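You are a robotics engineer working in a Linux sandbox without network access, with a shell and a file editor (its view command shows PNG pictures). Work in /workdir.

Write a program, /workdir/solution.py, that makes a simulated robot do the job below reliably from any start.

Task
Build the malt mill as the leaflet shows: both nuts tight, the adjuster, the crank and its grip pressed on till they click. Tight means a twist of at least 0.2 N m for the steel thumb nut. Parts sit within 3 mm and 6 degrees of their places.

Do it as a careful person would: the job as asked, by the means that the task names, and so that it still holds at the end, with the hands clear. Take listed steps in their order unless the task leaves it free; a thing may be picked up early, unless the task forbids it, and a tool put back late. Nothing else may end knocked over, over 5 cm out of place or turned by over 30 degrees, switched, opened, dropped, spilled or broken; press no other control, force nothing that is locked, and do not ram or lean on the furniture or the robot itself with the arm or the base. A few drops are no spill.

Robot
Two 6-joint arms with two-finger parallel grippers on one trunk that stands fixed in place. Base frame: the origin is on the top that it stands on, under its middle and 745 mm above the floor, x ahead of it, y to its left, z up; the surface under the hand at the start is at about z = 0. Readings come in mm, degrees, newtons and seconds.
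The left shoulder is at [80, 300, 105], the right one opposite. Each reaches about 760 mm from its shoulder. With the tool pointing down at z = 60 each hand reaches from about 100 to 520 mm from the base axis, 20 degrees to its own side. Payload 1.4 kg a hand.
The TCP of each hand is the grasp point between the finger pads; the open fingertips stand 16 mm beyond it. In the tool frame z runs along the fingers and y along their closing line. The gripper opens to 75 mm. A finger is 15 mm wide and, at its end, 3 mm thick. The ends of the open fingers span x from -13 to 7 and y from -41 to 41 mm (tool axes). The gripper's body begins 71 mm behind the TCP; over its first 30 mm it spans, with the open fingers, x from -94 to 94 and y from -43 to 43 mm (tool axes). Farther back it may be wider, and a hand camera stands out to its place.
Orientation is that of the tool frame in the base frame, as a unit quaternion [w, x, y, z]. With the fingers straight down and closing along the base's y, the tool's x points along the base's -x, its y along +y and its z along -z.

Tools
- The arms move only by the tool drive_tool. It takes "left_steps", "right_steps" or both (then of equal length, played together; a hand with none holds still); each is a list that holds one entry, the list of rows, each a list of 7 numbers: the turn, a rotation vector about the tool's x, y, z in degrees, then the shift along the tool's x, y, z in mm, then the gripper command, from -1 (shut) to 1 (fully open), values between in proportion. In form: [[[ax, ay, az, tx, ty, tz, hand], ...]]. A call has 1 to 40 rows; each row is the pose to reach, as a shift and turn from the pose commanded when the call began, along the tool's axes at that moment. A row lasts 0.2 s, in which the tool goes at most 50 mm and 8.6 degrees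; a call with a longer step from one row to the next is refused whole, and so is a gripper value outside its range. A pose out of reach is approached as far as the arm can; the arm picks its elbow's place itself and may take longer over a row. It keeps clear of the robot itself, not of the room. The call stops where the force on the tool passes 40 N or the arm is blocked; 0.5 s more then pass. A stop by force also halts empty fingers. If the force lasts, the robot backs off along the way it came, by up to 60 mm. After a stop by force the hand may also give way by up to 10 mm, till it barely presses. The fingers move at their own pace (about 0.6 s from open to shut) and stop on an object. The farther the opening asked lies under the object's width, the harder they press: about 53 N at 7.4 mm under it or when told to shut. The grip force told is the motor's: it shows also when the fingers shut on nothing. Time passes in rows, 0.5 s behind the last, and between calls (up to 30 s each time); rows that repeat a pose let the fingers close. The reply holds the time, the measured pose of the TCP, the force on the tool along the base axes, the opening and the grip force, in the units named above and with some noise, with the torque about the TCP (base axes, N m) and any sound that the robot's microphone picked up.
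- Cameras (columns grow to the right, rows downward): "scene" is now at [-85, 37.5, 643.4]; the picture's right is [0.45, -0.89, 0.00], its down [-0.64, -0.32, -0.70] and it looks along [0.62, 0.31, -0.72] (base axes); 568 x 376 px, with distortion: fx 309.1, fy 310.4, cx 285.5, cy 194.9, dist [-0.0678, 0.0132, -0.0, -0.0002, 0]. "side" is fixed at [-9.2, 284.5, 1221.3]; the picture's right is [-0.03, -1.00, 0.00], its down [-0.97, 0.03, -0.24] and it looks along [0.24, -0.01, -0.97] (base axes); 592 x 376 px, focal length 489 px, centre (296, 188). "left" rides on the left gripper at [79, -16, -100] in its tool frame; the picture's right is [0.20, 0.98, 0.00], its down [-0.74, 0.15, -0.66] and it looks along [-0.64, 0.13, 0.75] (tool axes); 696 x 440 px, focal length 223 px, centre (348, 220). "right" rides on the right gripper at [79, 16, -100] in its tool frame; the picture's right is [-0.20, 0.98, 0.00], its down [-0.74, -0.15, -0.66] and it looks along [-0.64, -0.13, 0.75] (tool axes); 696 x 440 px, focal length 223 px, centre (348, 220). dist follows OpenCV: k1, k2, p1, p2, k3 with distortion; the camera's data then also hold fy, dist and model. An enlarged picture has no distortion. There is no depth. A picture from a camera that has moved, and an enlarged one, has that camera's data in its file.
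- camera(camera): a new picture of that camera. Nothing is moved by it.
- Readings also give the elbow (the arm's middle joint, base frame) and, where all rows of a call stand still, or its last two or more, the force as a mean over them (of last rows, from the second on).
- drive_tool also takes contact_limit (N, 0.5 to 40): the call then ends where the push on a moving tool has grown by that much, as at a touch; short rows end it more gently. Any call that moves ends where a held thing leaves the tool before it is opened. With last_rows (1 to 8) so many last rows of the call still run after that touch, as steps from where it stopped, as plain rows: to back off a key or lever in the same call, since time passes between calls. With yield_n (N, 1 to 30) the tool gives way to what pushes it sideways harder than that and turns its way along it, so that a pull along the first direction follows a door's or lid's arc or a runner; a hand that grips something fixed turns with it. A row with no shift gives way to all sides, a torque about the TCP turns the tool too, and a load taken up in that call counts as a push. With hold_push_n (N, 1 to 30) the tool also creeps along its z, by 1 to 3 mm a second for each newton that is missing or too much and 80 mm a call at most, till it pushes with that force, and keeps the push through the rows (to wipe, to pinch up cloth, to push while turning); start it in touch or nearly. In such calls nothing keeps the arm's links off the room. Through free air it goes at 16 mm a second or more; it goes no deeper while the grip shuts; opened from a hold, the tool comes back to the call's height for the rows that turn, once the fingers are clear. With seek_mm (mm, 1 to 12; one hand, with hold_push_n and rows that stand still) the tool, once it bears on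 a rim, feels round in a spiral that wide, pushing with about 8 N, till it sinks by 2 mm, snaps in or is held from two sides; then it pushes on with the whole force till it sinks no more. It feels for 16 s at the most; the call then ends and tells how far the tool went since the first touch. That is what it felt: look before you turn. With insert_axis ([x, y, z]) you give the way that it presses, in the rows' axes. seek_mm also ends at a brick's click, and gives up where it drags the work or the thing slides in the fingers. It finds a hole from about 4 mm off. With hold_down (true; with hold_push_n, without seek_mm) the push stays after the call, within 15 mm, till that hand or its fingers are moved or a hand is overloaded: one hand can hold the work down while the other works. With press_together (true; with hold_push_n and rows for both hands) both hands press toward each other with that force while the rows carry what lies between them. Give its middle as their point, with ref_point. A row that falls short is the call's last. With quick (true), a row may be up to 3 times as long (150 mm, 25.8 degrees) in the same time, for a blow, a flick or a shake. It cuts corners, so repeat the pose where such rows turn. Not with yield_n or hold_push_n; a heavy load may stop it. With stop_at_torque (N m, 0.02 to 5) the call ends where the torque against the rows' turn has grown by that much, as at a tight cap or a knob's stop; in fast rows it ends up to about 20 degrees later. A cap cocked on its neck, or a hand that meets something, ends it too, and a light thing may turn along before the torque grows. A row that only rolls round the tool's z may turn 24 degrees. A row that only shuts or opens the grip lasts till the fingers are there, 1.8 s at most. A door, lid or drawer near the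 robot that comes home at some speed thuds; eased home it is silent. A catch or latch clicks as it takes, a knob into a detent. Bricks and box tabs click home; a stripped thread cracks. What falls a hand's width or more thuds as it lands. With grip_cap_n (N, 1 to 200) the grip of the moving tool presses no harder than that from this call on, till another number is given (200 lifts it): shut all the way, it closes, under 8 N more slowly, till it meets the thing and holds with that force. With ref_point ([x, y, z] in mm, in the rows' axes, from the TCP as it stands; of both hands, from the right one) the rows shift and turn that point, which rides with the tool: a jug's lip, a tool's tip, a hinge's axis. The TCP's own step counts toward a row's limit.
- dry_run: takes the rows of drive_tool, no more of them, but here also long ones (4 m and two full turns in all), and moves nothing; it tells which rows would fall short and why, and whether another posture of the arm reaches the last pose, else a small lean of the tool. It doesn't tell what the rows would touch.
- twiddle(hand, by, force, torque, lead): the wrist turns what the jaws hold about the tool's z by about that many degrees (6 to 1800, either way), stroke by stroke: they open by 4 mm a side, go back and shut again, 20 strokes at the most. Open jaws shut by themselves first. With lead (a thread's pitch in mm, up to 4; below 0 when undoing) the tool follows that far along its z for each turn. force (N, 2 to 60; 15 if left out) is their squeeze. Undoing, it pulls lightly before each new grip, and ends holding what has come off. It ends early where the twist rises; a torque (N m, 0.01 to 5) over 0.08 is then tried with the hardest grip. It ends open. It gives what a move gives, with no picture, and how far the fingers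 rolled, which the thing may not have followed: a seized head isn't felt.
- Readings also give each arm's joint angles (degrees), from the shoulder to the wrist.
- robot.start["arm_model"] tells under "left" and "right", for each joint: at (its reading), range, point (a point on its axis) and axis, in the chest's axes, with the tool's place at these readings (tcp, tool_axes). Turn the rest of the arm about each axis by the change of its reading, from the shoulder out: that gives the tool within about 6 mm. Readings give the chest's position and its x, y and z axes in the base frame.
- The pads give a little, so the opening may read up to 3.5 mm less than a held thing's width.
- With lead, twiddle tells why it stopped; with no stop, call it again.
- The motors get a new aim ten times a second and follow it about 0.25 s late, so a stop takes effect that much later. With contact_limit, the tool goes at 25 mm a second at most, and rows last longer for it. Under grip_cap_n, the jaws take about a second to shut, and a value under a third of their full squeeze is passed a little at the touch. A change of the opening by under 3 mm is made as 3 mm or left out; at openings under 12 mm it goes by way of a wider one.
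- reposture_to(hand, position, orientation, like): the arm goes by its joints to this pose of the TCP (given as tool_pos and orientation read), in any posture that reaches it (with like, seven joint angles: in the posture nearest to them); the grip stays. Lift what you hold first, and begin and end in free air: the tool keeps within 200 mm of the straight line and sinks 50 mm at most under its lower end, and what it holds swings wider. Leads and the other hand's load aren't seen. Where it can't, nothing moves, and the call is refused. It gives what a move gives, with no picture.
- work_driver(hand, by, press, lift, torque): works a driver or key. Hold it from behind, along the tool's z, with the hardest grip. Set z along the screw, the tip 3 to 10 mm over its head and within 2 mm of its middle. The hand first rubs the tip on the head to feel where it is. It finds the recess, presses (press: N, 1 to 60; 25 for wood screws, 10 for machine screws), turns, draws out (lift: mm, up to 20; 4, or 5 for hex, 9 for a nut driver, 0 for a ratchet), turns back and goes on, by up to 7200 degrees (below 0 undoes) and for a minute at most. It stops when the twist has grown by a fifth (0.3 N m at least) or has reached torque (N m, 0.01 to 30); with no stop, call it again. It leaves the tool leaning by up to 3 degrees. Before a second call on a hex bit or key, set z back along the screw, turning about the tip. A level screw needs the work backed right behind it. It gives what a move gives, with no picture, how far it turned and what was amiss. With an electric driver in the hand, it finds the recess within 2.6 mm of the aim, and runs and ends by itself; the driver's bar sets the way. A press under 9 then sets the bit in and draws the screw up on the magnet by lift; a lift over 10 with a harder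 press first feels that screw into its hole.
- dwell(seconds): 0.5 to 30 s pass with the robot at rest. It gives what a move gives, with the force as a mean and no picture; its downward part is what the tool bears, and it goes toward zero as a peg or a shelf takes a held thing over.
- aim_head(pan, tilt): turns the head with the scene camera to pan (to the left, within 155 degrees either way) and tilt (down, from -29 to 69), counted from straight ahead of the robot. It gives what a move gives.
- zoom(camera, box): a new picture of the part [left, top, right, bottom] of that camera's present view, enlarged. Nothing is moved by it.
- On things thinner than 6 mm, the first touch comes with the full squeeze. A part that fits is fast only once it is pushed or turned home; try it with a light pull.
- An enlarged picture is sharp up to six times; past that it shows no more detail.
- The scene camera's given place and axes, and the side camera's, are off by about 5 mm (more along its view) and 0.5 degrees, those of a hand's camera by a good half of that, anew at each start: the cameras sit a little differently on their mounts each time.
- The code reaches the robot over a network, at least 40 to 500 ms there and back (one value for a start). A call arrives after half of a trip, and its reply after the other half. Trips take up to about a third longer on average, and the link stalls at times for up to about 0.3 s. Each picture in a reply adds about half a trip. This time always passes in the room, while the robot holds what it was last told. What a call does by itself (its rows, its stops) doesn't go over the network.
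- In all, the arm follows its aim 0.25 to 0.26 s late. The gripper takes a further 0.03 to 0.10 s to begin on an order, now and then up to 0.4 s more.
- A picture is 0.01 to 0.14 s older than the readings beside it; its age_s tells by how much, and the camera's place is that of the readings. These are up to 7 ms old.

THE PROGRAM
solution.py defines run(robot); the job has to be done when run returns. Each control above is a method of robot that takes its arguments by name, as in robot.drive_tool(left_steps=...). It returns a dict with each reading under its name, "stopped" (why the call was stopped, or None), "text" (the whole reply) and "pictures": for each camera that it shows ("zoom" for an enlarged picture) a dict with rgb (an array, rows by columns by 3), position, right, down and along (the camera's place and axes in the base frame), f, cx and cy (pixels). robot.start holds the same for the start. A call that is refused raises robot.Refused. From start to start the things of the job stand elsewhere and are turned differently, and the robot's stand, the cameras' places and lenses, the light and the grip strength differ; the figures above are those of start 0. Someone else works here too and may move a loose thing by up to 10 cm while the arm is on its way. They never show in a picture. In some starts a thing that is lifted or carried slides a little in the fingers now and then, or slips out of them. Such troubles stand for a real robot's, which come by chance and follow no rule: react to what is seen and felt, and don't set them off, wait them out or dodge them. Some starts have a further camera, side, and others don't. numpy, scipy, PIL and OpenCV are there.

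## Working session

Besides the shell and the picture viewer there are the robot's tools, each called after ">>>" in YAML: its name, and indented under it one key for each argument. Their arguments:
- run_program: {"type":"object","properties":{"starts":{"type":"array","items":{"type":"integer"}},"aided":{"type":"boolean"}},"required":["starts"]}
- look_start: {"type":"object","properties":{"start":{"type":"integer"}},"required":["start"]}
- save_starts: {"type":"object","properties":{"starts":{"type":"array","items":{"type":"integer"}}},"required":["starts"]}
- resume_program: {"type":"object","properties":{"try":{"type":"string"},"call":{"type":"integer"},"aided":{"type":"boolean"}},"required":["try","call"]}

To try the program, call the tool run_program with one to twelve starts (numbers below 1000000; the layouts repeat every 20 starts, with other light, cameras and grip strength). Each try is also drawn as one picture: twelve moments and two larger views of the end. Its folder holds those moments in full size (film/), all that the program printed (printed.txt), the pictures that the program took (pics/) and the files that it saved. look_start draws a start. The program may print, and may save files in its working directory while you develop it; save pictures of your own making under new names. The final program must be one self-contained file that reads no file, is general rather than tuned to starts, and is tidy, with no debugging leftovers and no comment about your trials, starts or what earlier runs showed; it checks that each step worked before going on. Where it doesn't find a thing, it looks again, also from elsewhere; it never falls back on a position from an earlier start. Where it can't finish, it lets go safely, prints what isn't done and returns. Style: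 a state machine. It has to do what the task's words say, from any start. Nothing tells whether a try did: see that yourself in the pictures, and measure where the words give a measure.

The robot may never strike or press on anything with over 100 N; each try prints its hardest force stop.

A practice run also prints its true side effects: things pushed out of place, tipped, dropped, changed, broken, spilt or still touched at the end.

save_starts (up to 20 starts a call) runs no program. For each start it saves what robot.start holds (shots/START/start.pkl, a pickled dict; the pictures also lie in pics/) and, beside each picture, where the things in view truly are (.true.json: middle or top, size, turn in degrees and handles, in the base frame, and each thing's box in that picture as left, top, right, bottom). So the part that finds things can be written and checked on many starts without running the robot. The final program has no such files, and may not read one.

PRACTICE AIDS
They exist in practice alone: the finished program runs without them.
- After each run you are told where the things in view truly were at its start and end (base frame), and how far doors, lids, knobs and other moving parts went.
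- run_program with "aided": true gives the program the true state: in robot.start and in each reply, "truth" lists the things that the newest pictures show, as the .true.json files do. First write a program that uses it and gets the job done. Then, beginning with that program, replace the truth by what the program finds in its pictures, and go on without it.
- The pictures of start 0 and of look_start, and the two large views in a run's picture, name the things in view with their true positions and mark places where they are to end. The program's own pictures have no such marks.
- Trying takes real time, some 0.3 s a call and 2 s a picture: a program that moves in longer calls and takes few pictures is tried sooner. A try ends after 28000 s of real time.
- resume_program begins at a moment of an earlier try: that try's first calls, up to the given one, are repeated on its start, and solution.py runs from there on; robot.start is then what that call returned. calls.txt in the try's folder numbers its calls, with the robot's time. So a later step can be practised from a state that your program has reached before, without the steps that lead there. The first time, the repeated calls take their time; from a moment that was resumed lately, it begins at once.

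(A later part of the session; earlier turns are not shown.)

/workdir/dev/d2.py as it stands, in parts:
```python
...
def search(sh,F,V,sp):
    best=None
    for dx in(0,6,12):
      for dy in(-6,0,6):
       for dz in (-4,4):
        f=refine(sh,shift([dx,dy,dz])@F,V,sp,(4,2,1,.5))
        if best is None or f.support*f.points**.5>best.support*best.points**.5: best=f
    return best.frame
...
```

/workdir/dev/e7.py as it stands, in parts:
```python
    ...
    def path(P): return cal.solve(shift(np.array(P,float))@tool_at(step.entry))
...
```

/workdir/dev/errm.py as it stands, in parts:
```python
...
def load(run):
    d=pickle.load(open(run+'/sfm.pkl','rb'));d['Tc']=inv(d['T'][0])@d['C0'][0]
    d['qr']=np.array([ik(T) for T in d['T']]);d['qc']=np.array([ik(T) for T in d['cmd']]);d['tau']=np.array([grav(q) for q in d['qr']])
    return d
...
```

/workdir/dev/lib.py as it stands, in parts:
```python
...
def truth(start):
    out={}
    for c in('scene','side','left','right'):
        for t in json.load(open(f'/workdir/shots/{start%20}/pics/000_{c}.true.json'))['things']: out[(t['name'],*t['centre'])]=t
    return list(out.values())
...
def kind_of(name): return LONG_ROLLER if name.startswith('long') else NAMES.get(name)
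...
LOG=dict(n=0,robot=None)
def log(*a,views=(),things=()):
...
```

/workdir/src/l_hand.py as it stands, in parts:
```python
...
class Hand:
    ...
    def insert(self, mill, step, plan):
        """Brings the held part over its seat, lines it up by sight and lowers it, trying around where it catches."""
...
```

```bash
cd /workdir && cat dev/h.py dev/lib.py dev/e4.py dev/t13.py dev/p3.py dev/fake.py dev/sheet.py
```

```text
import sys;sys.path.insert(0,'/workdir/dev')
from lib import *
import lib
_tw=lib.twins
def tw(t):
    m=t.kind.middle
    return _tw(t)+([Thing(t.kind,t.frame@shift(m)@turn(0 if t.kind.is_round else 1 if abs(t.frame[2,1])>.7 else 2,180)@shift(-m))] if t.kind in(LONG_ROLLER,SHORT_ROLLER,CRANK) else [])
lib.twins=tw
class Aided(Builder):
    def survey(self):
        if self.mill.parts or self.loose: raise Trouble('lost '+self.step.kind.name)
        T=truth(self.layout);plate=[t for t in T if 'plate' in t['name']][0]['centre']
        self.room.things+=truth_things(T,move=self.bench.frame@shift([100-plate[0],-plate[1],0]));return State.INSPECT
def run(robot,layout=None,until=16,state=None,cls=Aided,fix=None):
    if isinstance(state,dict): state=state[int(os.getcwd().split('start')[-1])]
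    if state and not state.endswith('pkl'): state='%s/states/%s.pkl'%tuple(state.split(':'))
    st=int(os.getcwd().split('start')[-1])
    if cls.__name__=='Exp':
        lib.LEAFLET=[LEAFLET[i] for i in((6,7,8,11,12) if st==3 else (0,2,14,15) if st==4 else (1,3,13,0,2,14,15))];until=len(lib.LEAFLET)
        LEAFLET[13].loose_host=SHORT_ROLLER;LEAFLET[14].loose_host=LONG_ROLLER
    robot=Counted(robot,int(state.split('/')[-1][:-4]) if state else 0)
    b=load_state('/workdir/runs/'+state,robot) if state else cls(robot)
    b.layout=layout if layout is not None else int(os.getcwd().split('start')[-1])%20
    if fix: fix(b)
    while b.state is not State.DONE and b.done<until:
        try: b.advance()
        except Trouble as e:
            log('TROUBLE',e);LOG['t']=LOG.get('t',0)+1
            if b.room.held or LOG['t']>3: raise
            b.hand.back_off();b.state=State.INSPECT
        save_state(b,robot,b.state.name)
class Exp(Aided):
    def insert(s):
        if s.step.kind not in(NUT,ADJUSTER,CRANK,GRIP): return super().insert()
        hand,arm,room,step,mill=s.hand,s.arm,s.room,s.step,s.mill
        hh=hand.insert(mill,step,s.plan);log('inserted',hh);save_state(s,s.robot,'INSERTED')
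        zz=lambda:apply(inverse(mill.base.frame),hand.carried().frame[:3,3])-step.seat
        if step.kind is NUT: s.screw()
        else:
            arm.target=arm.joints;arm.bias*=0;c=arm.clicks
            for f in ((3,) if step.kind is CRANK else (3,6,9,12,15,18,21,24,27,30)):
                arm.play([arm.target]*3,Load(f*UP,room.held.frame[:3,3]));log('force',f,zz(),arm.reply['left_wrist_force'],arm.width)
                if arm.clicks>c: break
            arm.target=arm.joints;arm.play([arm.target]*5,Load());log('unloaded',zz(),arm.reply['left_wrist_force'])
        s.part=hand.release(s.plan.grasp.width+2*s.plan.slack)
        if step.kind is CRANK: s.poke()
        return State.CHECK
    def poke(s):
        hand,arm,room=s.hand,s.arm,s.room
        for k in range(1): v=hand.look_from(s.part.surround(15),(150,220),(50,75));log('crank',views=[v],things=[s.part])
        top=apply(s.part.frame,[0,0,32]);top[:2]=apply(s.mill.base.frame,s.step.seat)[:2];tip=np.array([0,0,16.])
        yaw,tilt=grid(np.arange(0,360,10),np.arange(-50,51,5));T=shift(top)@turn(2,yaw)@turn(1,180+tilt)@shift(-tip)
        q,c=strain(room.calibration,T,30);c=c+strain(room.calibration,shift(20*UP)@T)[1]+.05*abs(tilt);i=np.argsort(c)[:60];i=i[np.isfinite(c[i])]
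        g=room.gaps(room.calibration.solve(shift(10*UP)@T[i]),0).min(1);T=T[i[(c[i]+20/np.maximum(g,.1)).argmin()]];log('poke',describe(T))
        arm.set_jaws(SHUT);hand.come_in(shift(6*UP)@T);arm.settle(tip);arm.slide(shift(-2*UP)@T,3);c=arm.clicks
        zz=lambda:apply(inverse(s.mill.base.frame),apply(arm.tool,tip))-s.step.seat-32*UP
        for f in (3,6,9,12,15,18,21,24,27,30):
            arm.play([arm.target]*3,Load(f*UP,tip));log('force',f,zz(),arm.reply['left_wrist_force'])
            if arm.clicks>c: break
        arm.target=arm.joints;arm.play([arm.target]*5,Load());log('unloaded',zz());hand.back_off()
    def screw(s):
        hand,arm,room,step,mill=s.hand,s.arm,s.room,s.step,s.mill
        held=room.held.frame;nut=hand.carried();seat=mill.base.frame@shift(step.seat);z=nut.frame[2,3]-seat[2,3]
        yaw0=heading((inverse(seat)@nut.frame)[:3,0]);pt=held[:3,3]
        at=lambda a,z:room.calibration.solve(seat@shift(np.outer(z+0*a,UP))@turn(2,yaw0+a)@inverse(held))
        A=np.arange(-180,181,5.);ok=(joint_room(at(A,z)-room.calibration.errors[0])>4)&(joint_room(at(A,0)-room.calibration.errors[0])>4)
        ok[ok]=room.gaps(at(A[ok],1.),31).min(1)>0.5;ok[30:37]=True;lab=ndimage.label(ok)[0];A=A[lab==lab[36]];lo,hi=A.min(),A.max();log('range',lo,hi,z)
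        def rel(): 
            f=inverse(seat)@arm.tool@held;return np.r_[f[:3,3],wrap(heading(f[:3,0])-yaw0)]
        arm.bias*=0;a=0
        for k in range(70):
            Q=s.done==4 and k>3;D=21 if Q else 7;AA=np.linspace(a,lo,int((a-lo)/D)+2)[1:];AA=np.r_[AA,lo,lo];zs=z+(AA-a)/360*1.25
            k<3 and arm.play([arm.target]*2,Load(4*UP,pt));arm.play(at(AA,zs),quick=Q);r=rel();tw=arm.twist
            log('stroke',k,z,r,tw,arm.reply['left_wrist_force'],arm.width,arm.reply['left_finger_force']);z=zs[-1]
            if k<2:
                arm.play([arm.target]*4,Load(-4*UP,pt));log('pull',rel(),arm.push);arm.play([arm.target]*4,Load(2*UP,pt));log('back',rel(),arm.push)
            if z<3 and tw>.2:
                arm.target=arm.joints;arm.play([arm.target]*3,Load(),31);arm.play(at(np.linspace(lo,lo+60,10),z));arm.squeeze=200;arm.set_jaws(SHUT)
                for a in lo+60-np.arange(2,30,2.):
                    arm.play(at(np.array([a,a,a]),z));log('tight',a,rel(),arm.twist,arm.reply['left_wrist_force'])
                    if arm.twist>.55: break
                break
            arm.squeeze=15;arm.play([arm.target]*3,Load(),31);arm.play(at(np.r_[np.linspace(lo,hi,int((hi-lo)/D)+2),hi],z),quick=Q);a=hi
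            if k<4 or k%4==0:
                vs=[hand.look(around(apply(seat,z*UP),45)),hand.look(around(apply(seat,(z+4)*UP),22))];th=Thing(NUT,seat@shift(z*UP))
                fix=mill.offset([v.behind([th]) for v in vs]);vs=[v.behind(mill.parts) for v in vs[1:]]
                fr=best_of(NUT.shape,shift(np.outer(np.arange(-5,5.1,.5),UP))@fix@th.frame,vs,.7)[0];fr,sup=refit(Thing(NUT,fr),vs,[1,1,1,.3,.3,2])
                o=offset_from(fr,fix@seat);log('nut',sup,o,views=vs,things=[Thing(NUT,fr)])
                if sup>.25: z=o[5];arm.play(at(np.array([a,a]),z))
            arm.play([arm.target]*(2 if Q else 4),None,SHUT)
        arm.squeeze=200
import glob,os,sys,pickle,time,json
for _f in sorted(glob.glob('/workdir/src/*.py')): exec(compile(open(_f).read(),_f,'exec'))
np.set_printoptions(precision=2,suppress=True,linewidth=190)
cv2.setNumThreads(1)
sys.path.insert(0,'/workdir/dev')
from sheet import sheet
def bright(rgb): return (255*(rgb/255.)**.75).astype('u1')
def overlay(v,items,zoom=1,crop=None,spacing=1.5):
    im=cv2.resize(bright(v.rgb),None,fx=zoom,fy=zoom,interpolation=cv2.INTER_CUBIC);allp=[]
    for k,it in enumerate(items):
        sh,fr=(it.kind.shape,it.frame) if hasattr(it,'kind') else it
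        _,px,_=v.outline(sh,fr,spacing);px=(px+.5)*zoom-.5;allp.append(px)
        for p in px: cv2.circle(im,tuple(map(int,np.round(p*8))),4,[(0,255,255),(255,0,255),(0,255,0),(255,255,0)][k%4],-1,cv2.LINE_AA,3)
    if crop and sum(map(len,allp)):
        p=np.concatenate(allp);c=(p.min(0)+p.max(0))/2;h=max((np.ptp(p,axis=0)/[1.4,1]).max()/2*crop,20)
        im=cv2.getRectSubPix(im,(int(2.8*h),int(2*h)),tuple(map(float,c)))
    return im
def truth(start):
    out={}
    for c in('scene','side','left','right'):
        for t in json.load(open(f'/workdir/shots/{start%20}/pics/000_{c}.true.json'))['things']: out[(t['name'],*t['centre'])]=t
    return list(out.values())
def pack(v): return dict(rgb=v.rgb,f=v.focal,cx=v.centre[0]+.5,cy=v.centre[1]+.5,joints=v.stance.joints,torques=v.stance.torques,opening=v.opening)
def unpack(d): return View(d,Stance(d['joints'],d['torques']),d['opening'])
def survey_data(s,run='012'):
    f=f'/workdir/runs/{run}_start{s}/views.pkl';cd,B=pickle.load(open(f.replace('views','cal'),'rb'));c=Calibration(**cd)
    return [unpack(d).place(c) for d in pickle.load(open(f,'rb'))],c,B
STARTS=(0,22,3,45,66,8,29,12,57,38)
NAMES={'bronze bush':BUSH,'short idler roller':SHORT_ROLLER,'white thrust ring':RING,'black spacer tube':TUBE,'red end plate':PLATE,'steel thumb nut':NUT,'yellow gap adjuster':ADJUSTER,'green crank':CRANK,'wooden crank grip':GRIP}
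def kind_of(name): return LONG_ROLLER if name.startswith('long') else NAMES.get(name)
def true_parts(s,bench):
    T=[(kind_of(t['name']),np.array(t['centre']),t['tilt']) for t in truth(s) if kind_of(t['name'])]
    T+={2:[(RING,np.array([301,711,5.]),0)],9:[(RING,np.array([292,698,11.]),90)],12:[(BUSH,np.array([129,335,8.]),0)]}.get(s%20,[])
    return [(k,apply(bench,c-[310 if s%20==12 else 360,320,0]),t) for k,c,t in T]
def truth_things(T,bench_true=None,move=np.eye(4),flip=1):
    out=[]
    for t in T:
        k=kind_of(t['name'])
        if not k: continue
        tilt=t['tilt']
        if k is CRANK: R=turn(2,t['yaw']+180*(flip>0))@turn(0,-tilt)
        elif k is PLATE: R=turn(2,t['yaw'])
        else: R=turn(2,t['yaw']+90*flip)@turn(1,tilt)
        out.append(Thing(k,move@shift(t['centre'])@R@shift(-k.shape.corners.mean(0))))
    return out
def describe(tool): return 'tilt%d/%d z%d'%(angle_between(-tool[:3,2],UP)*np.sign(tool[2,0]+1e-6),heading(tool[:3,0]),tool[2,3])
LOG=dict(n=0,robot=None)
def log(*a,views=(),things=()):
    f=lambda x:('%.2f'%x if isinstance(x,(float,np.floating)) else np.array2string(np.asarray(x),precision=1,separator=' ').replace('  ',' ') if isinstance(x,(list,np.ndarray)) else str(x))
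    r=LOG['robot'];tag=''
    if r is not None:
        for v in views:
            LOG['n']+=1;tag+=' #%d'%LOG['n'];os.makedirs('ov',exist_ok=True)
            cv2.imwrite('ov/%03d.jpg'%LOG['n'],overlay(v,things,spacing=2)[...,::-1])
            pickle.dump((pack(v),v.tool,v.camera,[(t.kind.name,t.frame) for t in things],[(t.kind.name,t.frame) for t in v.blockers]),open('ov/%03d.pkl'%LOG['n'],'wb'))
    open('log.txt','a').write(' '.join(map(f,a))+tag+(' @%d'%r.calls if r else '')+'\n')
class Counted:
    def __init__(s,robot,calls=0): s.robot,s.calls,s.start,s.Refused=robot,calls,robot.start,robot.Refused;LOG['robot']=s
    def __getattr__(s,n):
        def f(**k):
            s.calls+=1;r=getattr(s.robot,n)(**k)
            if 'sound' in r or r.get('stopped'): log('ROBOT',n,r.get('stopped'),r.get('sound'))
            return r
        return f
KINDS={k.name:k for k in PARTS+(BASE,BENCH)}
def save_state(obj,robot,tag):
    class P(pickle.Pickler):
        def persistent_id(s,o):
            if o is robot: return 'robot'
            if isinstance(o,Kind) and KINDS.get(o.name) is o: return 'K'+o.name
            if isinstance(o,Step): return 'S%d'%LEAFLET.index(o)
            if isinstance(o,dict) and 'pictures' in o: return {k:v for k,v in o.items() if k!='pictures'}
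    os.makedirs('states',exist_ok=True);P(open('states/%d.pkl'%robot.calls,'wb')).dump(obj);log('STATE',tag)
def load_state(path,robot):
    class U(pickle.Unpickler):
        def persistent_load(s,i): return i if isinstance(i,dict) else robot if i=='robot' else KINDS[i[1:]] if i[0]=='K' else LEAFLET[int(i[1:])]
    return U(open(path,'rb')).load()
def load_ov(run,n):
    d,tool,cam,T,Bl=pickle.load(open('/workdir/runs/%s/ov/%03d.pkl'%(run,n),'rb'));v=unpack(d);v.tool,v.camera=tool,cam
    v.blockers=[Thing(KINDS[k],f) for k,f in Bl if k in KINDS];return v,[Thing(KINDS.get(k,BASE),f) for k,f in T]
import sys;sys.path.insert(0,'/workdir/dev')
from lib import *
def run(robot):
    t0=time.process_time();room=Room();arm=Arm(robot,room);out=[]
    plate=[t for t in robot.start['truth'] if 'plate' in t['name']][0]['centre'] if not isinstance(robot.start['truth'],dict) else [t for t in robot.start['truth']['things'] if 'plate' in t['name']][0]['centre']
    mill=np.array([plate[0]-145,320,41.])
    box=lambda c,s:Thing(Kind('x',Shape().box((0,0,0),s)),shift(c))
    room.things=[box((400,350,85),(600,1200,170)),box((mill[0]+380,300,300),(200,1500,600)),box((-30,0,400),(130,130,800)),box((250,-330,250),(700,200,500))]
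    arm.reset();up=arm.target+[0,-13,-7,-2,0,0];arm.glide(np.linspace(arm.target,up,10),np.full(10,20.),jaws=SHUT);arm.feel_friction()
    print('friction',arm.friction,arm.bias,arm.tool[:3,3],room.clearance(arm.target[None],0))
    def shot(tag,pts): d=pack(take_view(arm,pts));d['tag']=tag;d['err']=arm.aim-arm.reading;d['ways']=arm.ways;d['lag']=arm.target-arm.joints;out.append(d)
    P=patch(np.array([340,310,30.]),200);Q,N=viewpoints(room,P,(380,430),(0,12),0);arm.travel(Q[effort(Q,arm.target).argmin()]);shot('first',P)
    M=apply(shift(mill)@turn(2,90),np.r_[np.stack(grid((-112,0,112),(-68,68),(-20,)),1),np.stack(grid((-75,75),(-15,15),(128,)),1)]);Q,N=viewpoints(room,M,(240,320),(0,45),0,8000);print(len(Q))
    chosen=[arm.target]
    for k in range(11):
        d=np.min([length((Q-c)*[1,1,1,1,1,.6]) for c in chosen],0);chosen.append(Q[d.argmax()])
    chosen=chosen[1:]
    while chosen:
        q=chosen.pop(effort(np.array(chosen),arm.target).argmin());arm.travel(q)
        shot('cal',M)
    for j,y in enumerate(np.linspace(-370,420,6)):
        for x in (-150,10,165)[::(-1)**j]:
            p=mill*[1,1,0]+[x,y,20];P=patch(p,125);Q,N=viewpoints(room,P,(290,350),(0,22),0,5000)
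            if not len(Q): print('none',p);continue
            arm.travel(Q[(effort(Q,arm.target)+15*angle_between(N,UP)).argmin()])
            shot('survey',P)
    pickle.dump(out,open('views.pkl','wb'));print('lag',np.std([d['lag'] for d in out],0),'cpu',time.process_time()-t0)
from lib import *
for s in map(int,sys.argv[1:]):
    V,c,B=survey_data(s);bench=B@turn(2,-90)@shift([45,0,-41.6]);base=Thing(BASE,B);T=true_parts(s,bench);t0=time.time()
    sur=surroundings(bench);others=[base,Thing(BENCH,bench)]+sur
    P=find_parts([k for k in PARTS for _ in range(k.count)],Sweep(V,bench[:3,3]-[330,490,0],bench[:3,3]+[250,530,0],[base]+sur),others);o=[]
    for f in P:
        p=f.thing;d,t=min((length(p.middle()-c),t) for k,c,t in T if k is p.kind);tl=angle_between(p.frame[:3,2],UP)
        o.append('%s %.2f'%(p.kind.name[:5],f.score)+(' BAD(%.0f %.0f/%.0f %s)'%(d,tl,t,p.middle().round()) if d>4.5 or (abs(tl-t)>12 and not(p.kind.reversible and abs(tl+t-180)<12)) else ''))
    false=[(round(float(f.score),2),f.thing.kind.name) for f in find_parts.all if min(length(f.thing.middle()-c) for k,c,t in T)>25]
    print(s,len(P),'%.0fs'%(time.time()-t0),', '.join(o),'| false',sorted(false)[::-1][:3],len(find_parts.all),flush=True)
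from lib import *
for s in map(int,sys.argv[1:]):
    room=Room();bench=Thing(BENCH,shift([310 if s%20==12 else 360,310 if s%20==17 else 320,0]));base=Thing(BASE,bench.frame@shift([-45,0,41.6])@turn(2,90))
    parts=truth_things(truth(s),flip=1 if s<20 else -1);room.things=[base,bench]+surroundings(bench.frame)+TRUNK+parts;o=[];t0=time.time()
    for st in LEAFLET[:int(os.getenv("N",16))]:
        C=[p for p in parts if p.kind is st.kind]
        if not C: room.things.append(Thing(st.kind,base.frame@shift(st.seat)));continue
        p=C[0];parts.remove(p);goal=goal_of(st,base);txt=st.kind.name[:5]
        for k in range(4):
            try: pl=plan_move(room,bench,p,goal)
            except Trouble as e: txt+=' FAIL';break
            txt+=' %.0f'%pl.cost+('s' if pl.slack<5 else '')
            if pl.cost>20 or os.getenv('V'): txt+='(w%.0f %s>%s)'%(pl.grasp.width,describe(pl.source@pl.grasp.frame),describe(pl.target@pl.grasp.frame))
            if pl.spot is goal: break
            p.frame=shift(-UP)@pl.target;txt+=' >'
        p.frame=base.frame@shift(st.seat);o.append(txt)
    print(s,'%.0fs'%(time.time()-t0),', '.join(o),flush=True)
from lib import *
class Fake:
    class Refused(Exception): pass
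    def __init__(s,start):
        s.start=pickle.load(open(f'/workdir/shots/{start}/start.pkl','rb'));s.start['truth']=truth(start);s.T=forward(read_joints(s.start));s.g=75;s.calls=0;s.rows=0;s.path=[]
    def rep(s):
        q=backward(s.T);s.calls+=1;assert (q>JOINT_MIN).all() and (q<JOINT_MAX).all(),q
        return {'stopped':None,'text':'','left_tool_pos':s.T[:3,3].tolist(),'left_joint angles':np.insert(q,2,0).tolist(),'left_grip_width':s.g}
    def reposture_to(s,hand,position,orientation):
        s.T=pose(Rotation.from_quat(np.roll(orientation,-1)).as_matrix(),position);return s.rep()
    def drive_tool(s,left_steps):
        R=np.array(left_steps[0]);assert len(R)<=40;d=np.diff(R,axis=0,prepend=np.zeros((1,7)));s.rows+=len(R)
        s.T=s.T@from_twist(R[-1,:6]);s.g=(R[-1,6]+1)*37.5;return s.rep()
    def zoom(s,camera,box):
        k=696/(box[2]-box[0]);return {'pictures':{'zoom':dict(rgb=np.zeros((440,696,3),'u1'),f=223.1*k,cx=(348-box[0])*k,cy=(220-box[1])*k)}}
import sys
from PIL import Image, ImageDraw
def sheet(fs,name='/tmp/a.png',cols=3,W=1560,labels=None):
    ims=[Image.open(f) if isinstance(f,str) else (f if isinstance(f,Image.Image) else Image.fromarray(f)) for f in fs]
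    w=W//cols;h=int(max(w*i.size[1]/i.size[0] for i in ims))
    S=Image.new('RGB',(w*cols,h*((len(ims)+cols-1)//cols)))
    for k,i in enumerate(ims):
        j=i.convert('RGB').resize((w,int(w*i.size[1]/i.size[0])),Image.LANCZOS)
        t=labels[k] if labels else (fs[k].split('/')[-1] if isinstance(fs[k],str) else str(k))
        ImageDraw.Draw(j).text((3,3),str(t),fill=(255,255,0))
        S.paste(j,((k%cols)*w,(k//cols)*h))
    S.save(name)
if __name__=='__main__': sheet(sys.argv[3:],cols=int(sys.argv[1]),W=int(sys.argv[2]))
```

View /workdir/start0/pics/000_side.png

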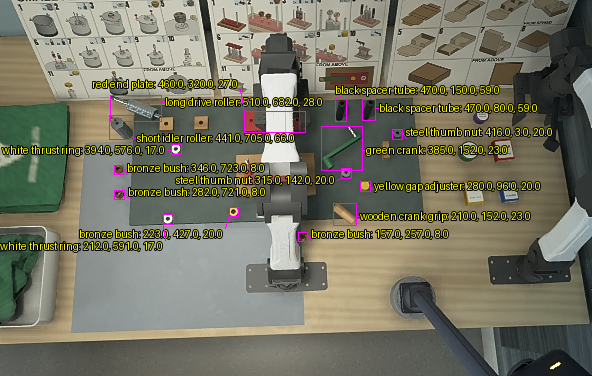

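```bash
cd /workdir && ls runs | tail -12; ls runs/024_start3; tail -45 runs/024_start3/log.txt; tail -5 runs/024_start3/calls.txt; cat runs/024_start3/printed.txt | tail
```

```text
018_start10
018_start4
019_start4
020_start10
021_start10
022_start10
023_start10
023_start3
023_start9
024_start10
024_start3
024_start4
calls.txt
film
film.png
log.txt
ov
pics
printed.txt
solution.py
states
mill 0.53 [-0. -0.5 -0.2 0.7 -0.4 -0.3] #24 #25 @112
check 0.77 [0.2 0.2 0. 0.4 0.1 0.5] #26 @112
STATE INSPECT @112
inspect end plate [10.9] [ 0.2 -0.7 -0.1 0.1 -0.4 0.3] #27 #28 @116
STATE GRASP @116
PLAN 2 end plate 19.19 54 5 tilt10/89 z33 tilt9/89 z145 True @116
sight end plate 0.74 0.75 [-0.2 0.  0.1 0.3 1.6 0.4] #29 @119
sight end plate 0.72 0.73 [-0.2 0.  0.  0.5 1.  0.6] #30 @122
sight end plate 0.70 0.70 [-0.2 0.  0.  0.3 0.7 0.5] #31 @124
miss [-0.5 0.1 -0.8] [ 0.2 -0.5 0.7] 64.00 @124
shut 53.90 53.20 [-0.1 0.  0.5] @125
lifted [-1. -0.2 -4.5] [-0.1 0.1 -2.1] @127
held 0.66 0.67 [ 0.2 0.1 0.2 -0.2 0.2 -0.1] 53.90 #32 @128
STATE INSERT @128
held 0.59 0.59 [ 0.1 0.1 0.  0.1 -0.1 -0.2] 53.90 #33 #34 @132
offset 0.66 [-0.1 -0.  0.1 0.2 0.7 0.9] #35 #36 @132
go 46 (0, 0, 0) [0. 0. 0.] [ 0.3 -0.7 0.7] -2.20 0 @133
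go 46 (0, 0, 0) [ 0.2 -0.5 0. ] [ 0. -0.3 1.1] -1.80 0 @134
go 41.00 (0, 0, 0) [ 0.2 -0.7 0. ] [-1.  0.5 0.4] -3.00 0 @135
go 36.00 (0, 0, 0) [ 0.2 -0.7 0. ] [-0.7 1.1 0. ] -2.10 0 @136
go 31.00 (0, 0, 0) [ 0.2 -0.7 0. ] [-0.1 1.1 0.4] -2.30 0 @137
go 26.00 (0, 0, 0) [ 0.2 -0.7 0. ] [0.2 0.4 1.9] -2.10 0 @138
go 11.00 (0, 0, 0) [ 0.2 -0.7 0. ] [0.3 0.3 1.2] -2.00 0 @139
go 3.00 (0, 0, 0) [ 0.2 -0.7 0. ] [0.1 0.2 2.5] -1.50 0 @140
go -2.00 (0, 0, 0) [ 0.2 -0.7 0. ] [0.4 0.5 2.3] 0.00 0 @141
go -4.00 (0, 0, 0) [ 0.2 -0.7 0. ] [0.4 0.7 4.3] 1.40 0 @142
press 8.00 [-0.6 -0.3 -0.5] [-0.7 -0.5 6.9] 0 @143
height -0.16 @144
STATE CHECK @147
mill 0.45 [-0.  0.  0.4 -0.5 0.3 0.6] #37 #38 @150
check 0.61 [-0.2 0.2 -0.5 0.2 0.6 -0.2] #39 @150
STATE INSPECT @150
inspect nut [9.7 4.3] [ 0.6 0.4 -0.1 -0.2 0.4 0.2] #40 #41 @154
STATE GRASP @154
PLAN 3 nut 15.85 23.60 5 tilt-49/-153 z32 tilt-50/-114 z164 True @154
sight nut 0.47 0.48 [-0. -0.1 -0. -0.2 -0.2 0.3] #42 @156
sight nut 0.44 0.45 [-0. -0.1 -0. -0.2 0.  0.1] #43 @159
sight nut 0.44 0.42 [-0. -0.1 -0. -0.3 0.3 0.1] #44 @162
miss [-0.9 0.6 0.2] [ 0.7 -0.3 -0.3] 33.80 @162
shut 22.30 52.40 [ 0.3 0.3 -0.9] @163
lifted [-0. -0.1 -2.3] [ 0.4 1.4 -1. ] @165
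held 0.37 0.40 [ 0.5 3.2 -0.6 0.3 0. -1.1] 22.30 #45 @166
STATE INSERT @166
ROBOT drive_tool stopped in row 6 (left hand): the held thing left the tool; the commanded pose is now the measured one None @167
TROUBLE stopped in row 6 (left hand): the held thing left the tool; the commanded pose is now the measured one @167
163 307.5 s drive_tool
164 308.5 s drive_tool
165 310.6 s drive_tool
166 310.7 s zoom
167 312.7 s drive_tool
    ~~~~~~~~~~^^^^^^^^^^^^^^^^^^^^^^^^^^^^^^^^^^^^^^^^^^^^^^^^^^^^^^^^^^^^^^^^^^^^^^^^^^^^
  File "/workdir/src/h_arm.py", line 95, in glide
    self.play(np.stack([np.interp(times, time, angles) for angles in path.T], 1), **changes)
    ~~~~~~~~~^^^^^^^^^^^^^^^^^^^^^^^^^^^^^^^^^^^^^^^^^^^^^^^^^^^^^^^^^^^^^^^^^^^^^^^^^^^^^^^
  File "/workdir/src/h_arm.py", line 86, in play
    self.send(commands + self.bias, np.broadcast_to(self.jaws if jaws is None else jaws, len(path)), quick)
    ~~~~~~~~~^^^^^^^^^^^^^^^^^^^^^^^^^^^^^^^^^^^^^^^^^^^^^^^^^^^^^^^^^^^^^^^^^^^^^^^^^^^^^^^^^^^^^^^^^^^^^^
  File "/workdir/src/h_arm.py", line 73, in send
    raise Trouble(self.reply["stopped"])
lib.Trouble: stopped in row 6 (left hand): the held thing left the tool; the commanded pose is now the measured one
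```

```bash
cd /workdir && grep -v "^go\|^sight\|^STATE" runs/024_start4/log.txt | tail -60; grep -i -c click runs/024_start*/calls.txt; grep -i "click\|sound\|thud" runs/024_start*/calls.txt | head
```

```text
miss [ 0.1 -0.6 0.6] [-0.  0.4 -0.4] 20.00 @71
shut 9.20 58.20 [ 1.1 0.4 -0.1] @72
lifted [ 0.  0.1 -9.7] [ 0.6 0.4 -5.5] @74
held 0.54 0.46 [ 0.1 0.1 0.1 1.  0.1 -0.6] 9.20 #19 @75
held 0.53 0.52 [ 0. -0.1 0.  0.1 0.1 0.1] 9.20 #20 @78
down [0.7 0.1 2. ] -5.10 @79
inspect long roller [7.6 4.4 0.8] [ 1.2 -1.4 0.3 1.8 2.3 -2.7] #21 #22 @86
PLAN 1 long roller 22.74 32 5 tilt29/151 z36 tilt-60/-138 z87 True @86
miss [ 0.3 -0.2 -0.2] [ 0.5 -0.2 -0.4] 42.20 @94
shut 31.00 57.90 [-0.2 -0.7 -0.3] @95
lifted [-1.3 0.6 -4.1] [-0.5 -0.7 -6.2] @97
held 0.50 0.51 [-0. -0.  0.1 -0.3 0.7 0.1] 31.00 #26 @98
held 0.40 0.37 [-0. -2.2 0.1 0.6 -0.1 1.9] 30.80 #27 #28 @102
offset 0.51 [ 0.1 0.3 -0. -0.6 0. -0.4] #29 #30 @102
held 0.39 0.37 [ 0.1 -0.1 -0.1 0.1 -0.1 -0.3] 30.80 #31 #32 @115
offset 0.51 [ 0.  0.4 0.2 -0.4 0.7 -0.4] #33 #34 @115
press 8.00 [ 2.2 -0.7 1.7] [1.3 0.7 7.2] 0 @123
height 2.07 @124
mill 0.50 [ 0.1 0.1 -0.1 -0.3 0.2 0.2] #35 #36 @130
check 0.48 [ 0. -0.1 -0.  0.8 -0.4 0.5] #37 @130
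inspect crank [7.3 3.7 5.3 2.6 2.6] [ 0.3 0.4 0.2 -0.3 -0.4 -0.2] #38 #39 @134
PLAN 2 crank 23.75 22 5 tilt-29/90 z40 tilt-14/-60 z46 False @134
miss [-0.9 0.1 -1.2] [0.7 0.1 0.5] 31.80 @143
shut 21.40 57.70 [-0. -0.1 0.5] @144
lifted [-1.2 -0.2 -5.6] [-0.7 0.5 -0.7] @146
held 0.49 0.53 [ 0.1 -0.1 0.1 -0.5 0.1 -0.3] 21.40 #43 @147
held 0.44 0.44 [-0.3 -1.  0.2 -0.4 0.  0.5] 21.40 #44 @151
down [-0.2 -1.2 1. ] 1.00 @152
inspect crank [ 9.4 -3.  4.  2.6 2.6] [ 1.4 0.9 -0.5 0.7 -0.6 -2.9] #45 #46 @159
PLAN 2 crank 11.52 6.80 5 tilt-41/-140 z44 tilt-40/179 z213 True @159
miss [ 0.9 1. -0.6] [-0.2 -0.5 0.1] 16.40 @167
shut 7.00 57.90 [-0. -0.6 -0.3] @168
lifted [-0.3 -0.5 -4.1] [-0.2 -1. -1.1] @170
held 0.61 0.62 [-0.2 -0. -0.1 -0.5 0.6 -0. ] 7.00 #50 @171
held 0.63 0.63 [-0.1 0.1 0.  0.1 -0.2 0. ] 7.00 #51 #52 @175
offset 0.38 [-0. -0.  0.2 0.6 0.1 0.6] #53 #54 @175
sway 0.54 [ 1.7 -0.2 0. ] #55 @175
inserted 6.91 @180
force 3 [1.2 0.5 3.8] [ 0.4 -1.  0.2] 7.00 @181
unloaded [ 0.2 -0.1 3.3] [ 0.1 -0.9 0. ] @182
crank #56 @187
poke tilt-29/-170 z208 @187
force 3 [ 0. -2.4 7.1] [ 0. -0.2 5.5] @192
force 6 [-0.7 -1.3 6.5] [-1.3 -0.6 8.7] @193
force 9 [-1.2 -0.8 5.7] [-0.9 -0.3 12.1] @194
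force 12 [-1.7 -0.3 5.5] [-1.3 -0.1 15.3] @195
force 15 [-2.  0.7 4.1] [-0.5 -0.5 16.7] @196
force 18 [-2.6 1.2 3.7] [ 0.4 0.8 19.1] @197
force 21 [-2.6 1.8 2.2] [-0.9 -0.6 22.7] @198
force 24 [-3.6 2.6 2. ] [-0.5 -0.6 23.9] @199
force 27 [-2.8 2.7 1.9] [-0.6 -1. 29.1] @200
force 30 [-3.9 2.7 1.7] [ 0.  0.4 31.2] @201
unloaded [-2.1 -0.9 5.8] @202
mill 0.48 [-0.2 0.4 0.4 2.1 0.8 -0.5] #57 #58 @206
check 0.59 [-0. -0.4 2.5 0.8 0.2 1.6] #59 @206
inspect grip [-1.8 -1.9] [-4.3 8.3 -2.6 -0.8 14.6 -7.6] #60 #61 @210
TROUBLE lost grip @210
TROUBLE lost grip @211
TROUBLE lost grip @212
TROUBLE lost grip @213
runs/024_start10/calls.txt:0
runs/024_start3/calls.txt:0
runs/024_start4/calls.txt:0
```

```bash
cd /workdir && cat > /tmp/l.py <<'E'
import sys;sys.path.insert(0,'/workdir/dev')
from lib import *
for s in range(20):
    print(s,' | '.join('%s %s t%d'%(kind_of(t['name']).name[:5],np.round(t['centre']).astype(int).tolist(),t['tilt']) for t in truth(s) if kind_of(t['name']) in (GRIP,NUT,ADJUSTER,CRANK)))
E
python /tmp/l.py; python -c "
import pickle;d=pickle.load(open('/workdir/shots/3/start.pkl','rb'));print(d.keys());print(d['text'][-600:])"
```

```text
0 nut [315, 142, 20] t0 | nut [416, 3, 20] t0 | adjus [280, 96, 20] t0 | crank [385, 152, 23] t90 | grip [210, 152, 23] t90
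1 nut [311, 175, 20] t0 | nut [292, 22, 20] t0 | adjus [285, 76, 20] t0 | crank [385, 117, 23] t90 | grip [429, -88, 11] t90
2 nut [297, 129, 20] t0 | nut [334, 185, 20] t0 | adjus [299, 43, 20] t0 | crank [399, 80, 23] t90 | grip [154, 11, 11] t90
3 nut [292, 182, 20] t0 | nut [294, 105, 20] t0 | adjus [287, 50, 20] t0 | crank [380, 35, 46] t0 | grip [444, -36, 23] t90
4 nut [292, 172, 20] t0 | nut [411, 112, 20] t0 | adjus [330, 20, 20] t0 | crank [370, 80, 46] t0 | grip [208, 70, 24] t90
5 nut [398, 139, 20] t0 | nut [321, 27, 20] t0 | adjus [421, 11, 20] t0 | crank [261, 72, 23] t90 | grip [442, 193, 23] t90
6 nut [248, 60, 20] t0 | nut [410, 109, 20] t0 | adjus [285, 144, 20] t0 | crank [370, 80, 46] t0 | grip [204, 153, 23] t90
7 nut [278, 164, 20] t0 | nut [278, 81, 20] t0 | adjus [312, 40, 20] t0 | crank [394, 155, 23] t90 | grip [150, 121, 12] t90
8 nut [248, 83, 20] t0 | nut [326, 12, 20] t0 | adjus [417, 168, 20] t0 | crank [338, 105, 23] t90 | grip [512, 59, 23] t90
9 nut [279, 152, 20] t0 | nut [282, 99, 20] t0 | adjus [444, 27, 20] t0 | crank [366, 155, 23] t90 | grip [485, -38, 24] t90
10 nut [337, 135, 20] t0 | nut [255, 135, 20] t0 | adjus [314, 55, 20] t0 | crank [413, 95, 23] t90 | grip [151, 38, 11] t90
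11 nut [362, 158, 20] t0 | nut [412, 3, 20] t0 | adjus [300, 160, 20] t0 | crank [382, 79, 23] t90 | grip [180, -5, 17] t105
12 nut [257, 82, 20] t0 | nut [271, 32, 20] t0 | adjus [283, 176, 20] t0 | crank [320, 80, 46] t0 | grip [86, 66, 11] t90
13 nut [416, 108, 20] t0 | nut [295, 122, 20] t0 | adjus [422, 51, 20] t0 | crank [370, 80, 46] t0 | grip [208, 122, 23] t90
14 nut [429, 54, 20] t0 | nut [417, 124, 20] t0 | adjus [338, 172, 20] t0 | crank [273, 75, 23] t90 | grip [446, 204, 24] t90
15 nut [416, 167, 20] t0 | nut [292, 44, 20] t0 | adjus [332, 113, 20] t0 | crank [370, 80, 46] t0 | grip [511, 175, 23] t90
16 nut [342, 102, 20] t0 | nut [297, 99, 20] t0 | adjus [310, 48, 20] t0 | crank [408, 80, 23] t90 | grip [476, -43, 23] t90
17 nut [321, 157, 20] t0 | nut [429, 168, 20] t0 | adjus [262, 48, 20] t0 | crank [372, 149, 23] t90 | grip [207, 150, 23] t90
18 nut [271, 172, 20] t0 | nut [275, 74, 20] t0 | adjus [326, 184, 20] t0 | crank [360, 116, 23] t90 | grip [489, -90, 12] t90
19 nut [275, 47, 20] t0 | nut [420, 137, 20] t0 | adjus [336, 183, 20] t0 | crank [335, 60, 23] t90 | grip [501, 201, 24] t90
dict_keys(['stopped', 'text', 'time_s', 'left_tool_pos', 'left_orientation', 'left_wrist_force', 'left_wrist_torque', 'left_grip_width', 'left_finger_force', 'left_joint angles', 'left_elbow', 'right_tool_pos', 'right_orientation', 'right_wrist_force', 'right_wrist_torque', 'right_grip_width', 'right_finger_force', 'right_joint angles', 'right_elbow', 'chest position', 'chest axes', 'head pan, tilt', 'pictures', 'arm_model'])
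st_torque: [0.01, 0.04, -0.01]
left_grip_width: 75.0
left_finger_force: 0.0
left_joint angles: [-58.9, 1.3, 0.0, 103.6, 74.6, 90.6, -58.9]
left_elbow: [74.0, 321.9, 369.2]
right_tool_pos: [397.7, -297.2, 109.9]
right_orientation: [-0.01, 0.0, 1.0, 0.002]
right_wrist_force: [-0.2, -0.5, 0.1]
right_wrist_torque: [0.03, 0.01, 0.0]
right_grip_width: 75.0
right_finger_force: 0.1
right_joint angles: [0.4, 25.8, 0.0, 76.5, 78.9, 89.8, 0.3]
right_elbow: [195.0, -299.1, 343.0]
chest position: [0.1, -0.2, 105.1]
chest axes: [[1.0, 0.0, 0.0], [0.0, 1.0, 0.0], [0.0, 0.0, 1.0]]
head pan, tilt: [38.4, 46.9]
```

```bash
cd /workdir && python - <<'E'
import re
s=open('dev/lib.py').read()
s=s.replace("""            if 'sound' in r or r.get('stopped'): log('ROBOT',n,r.get('stopped'),r.get('sound'))
""","""            odd=[l for l in r.get('text','').split('\\n') if l.strip() and not l.startswith(('left_','right_','time_s','chest','head pan'))]
            key=(n,tuple(re.sub(r'[-\\d.]+','',l) for l in odd),tuple(r))
            if r.get('stopped') or key not in LOG.setdefault('seen',set()) or re.search('click|sound|thud|crack',r.get('text','')): LOG.setdefault('seen',set()).add(key);log('ROBOT',n,r.get('stopped'),' / '.join(odd)[:400],str([k for k in r if not k.startswith(('left_','right_','time_s','chest','head pan'))]))
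""").replace("import glob,os,sys","import re,glob,os,sys")
open('dev/lib.py','w').write(s)
s=open('dev/h.py').read()
s=s.replace("((6,7,8,11,12) if st==3 else (0,2,14,15) if st==4 else (1,3,13,0,2,14,15))","((6,7,8,11,12) if st in(1,3,6) else (0,2,14,15) if st==4 else (1,3,13,0,2,14,15))")
open('dev/h.py','w').write(s)
E
CLS=Exp ./go 16; cat solution.py
```

```text
import sys;sys.path.insert(0,'/workdir/dev')
import h
def run(robot): h.run(robot,until=16,state=None,cls=h.Exp)
```

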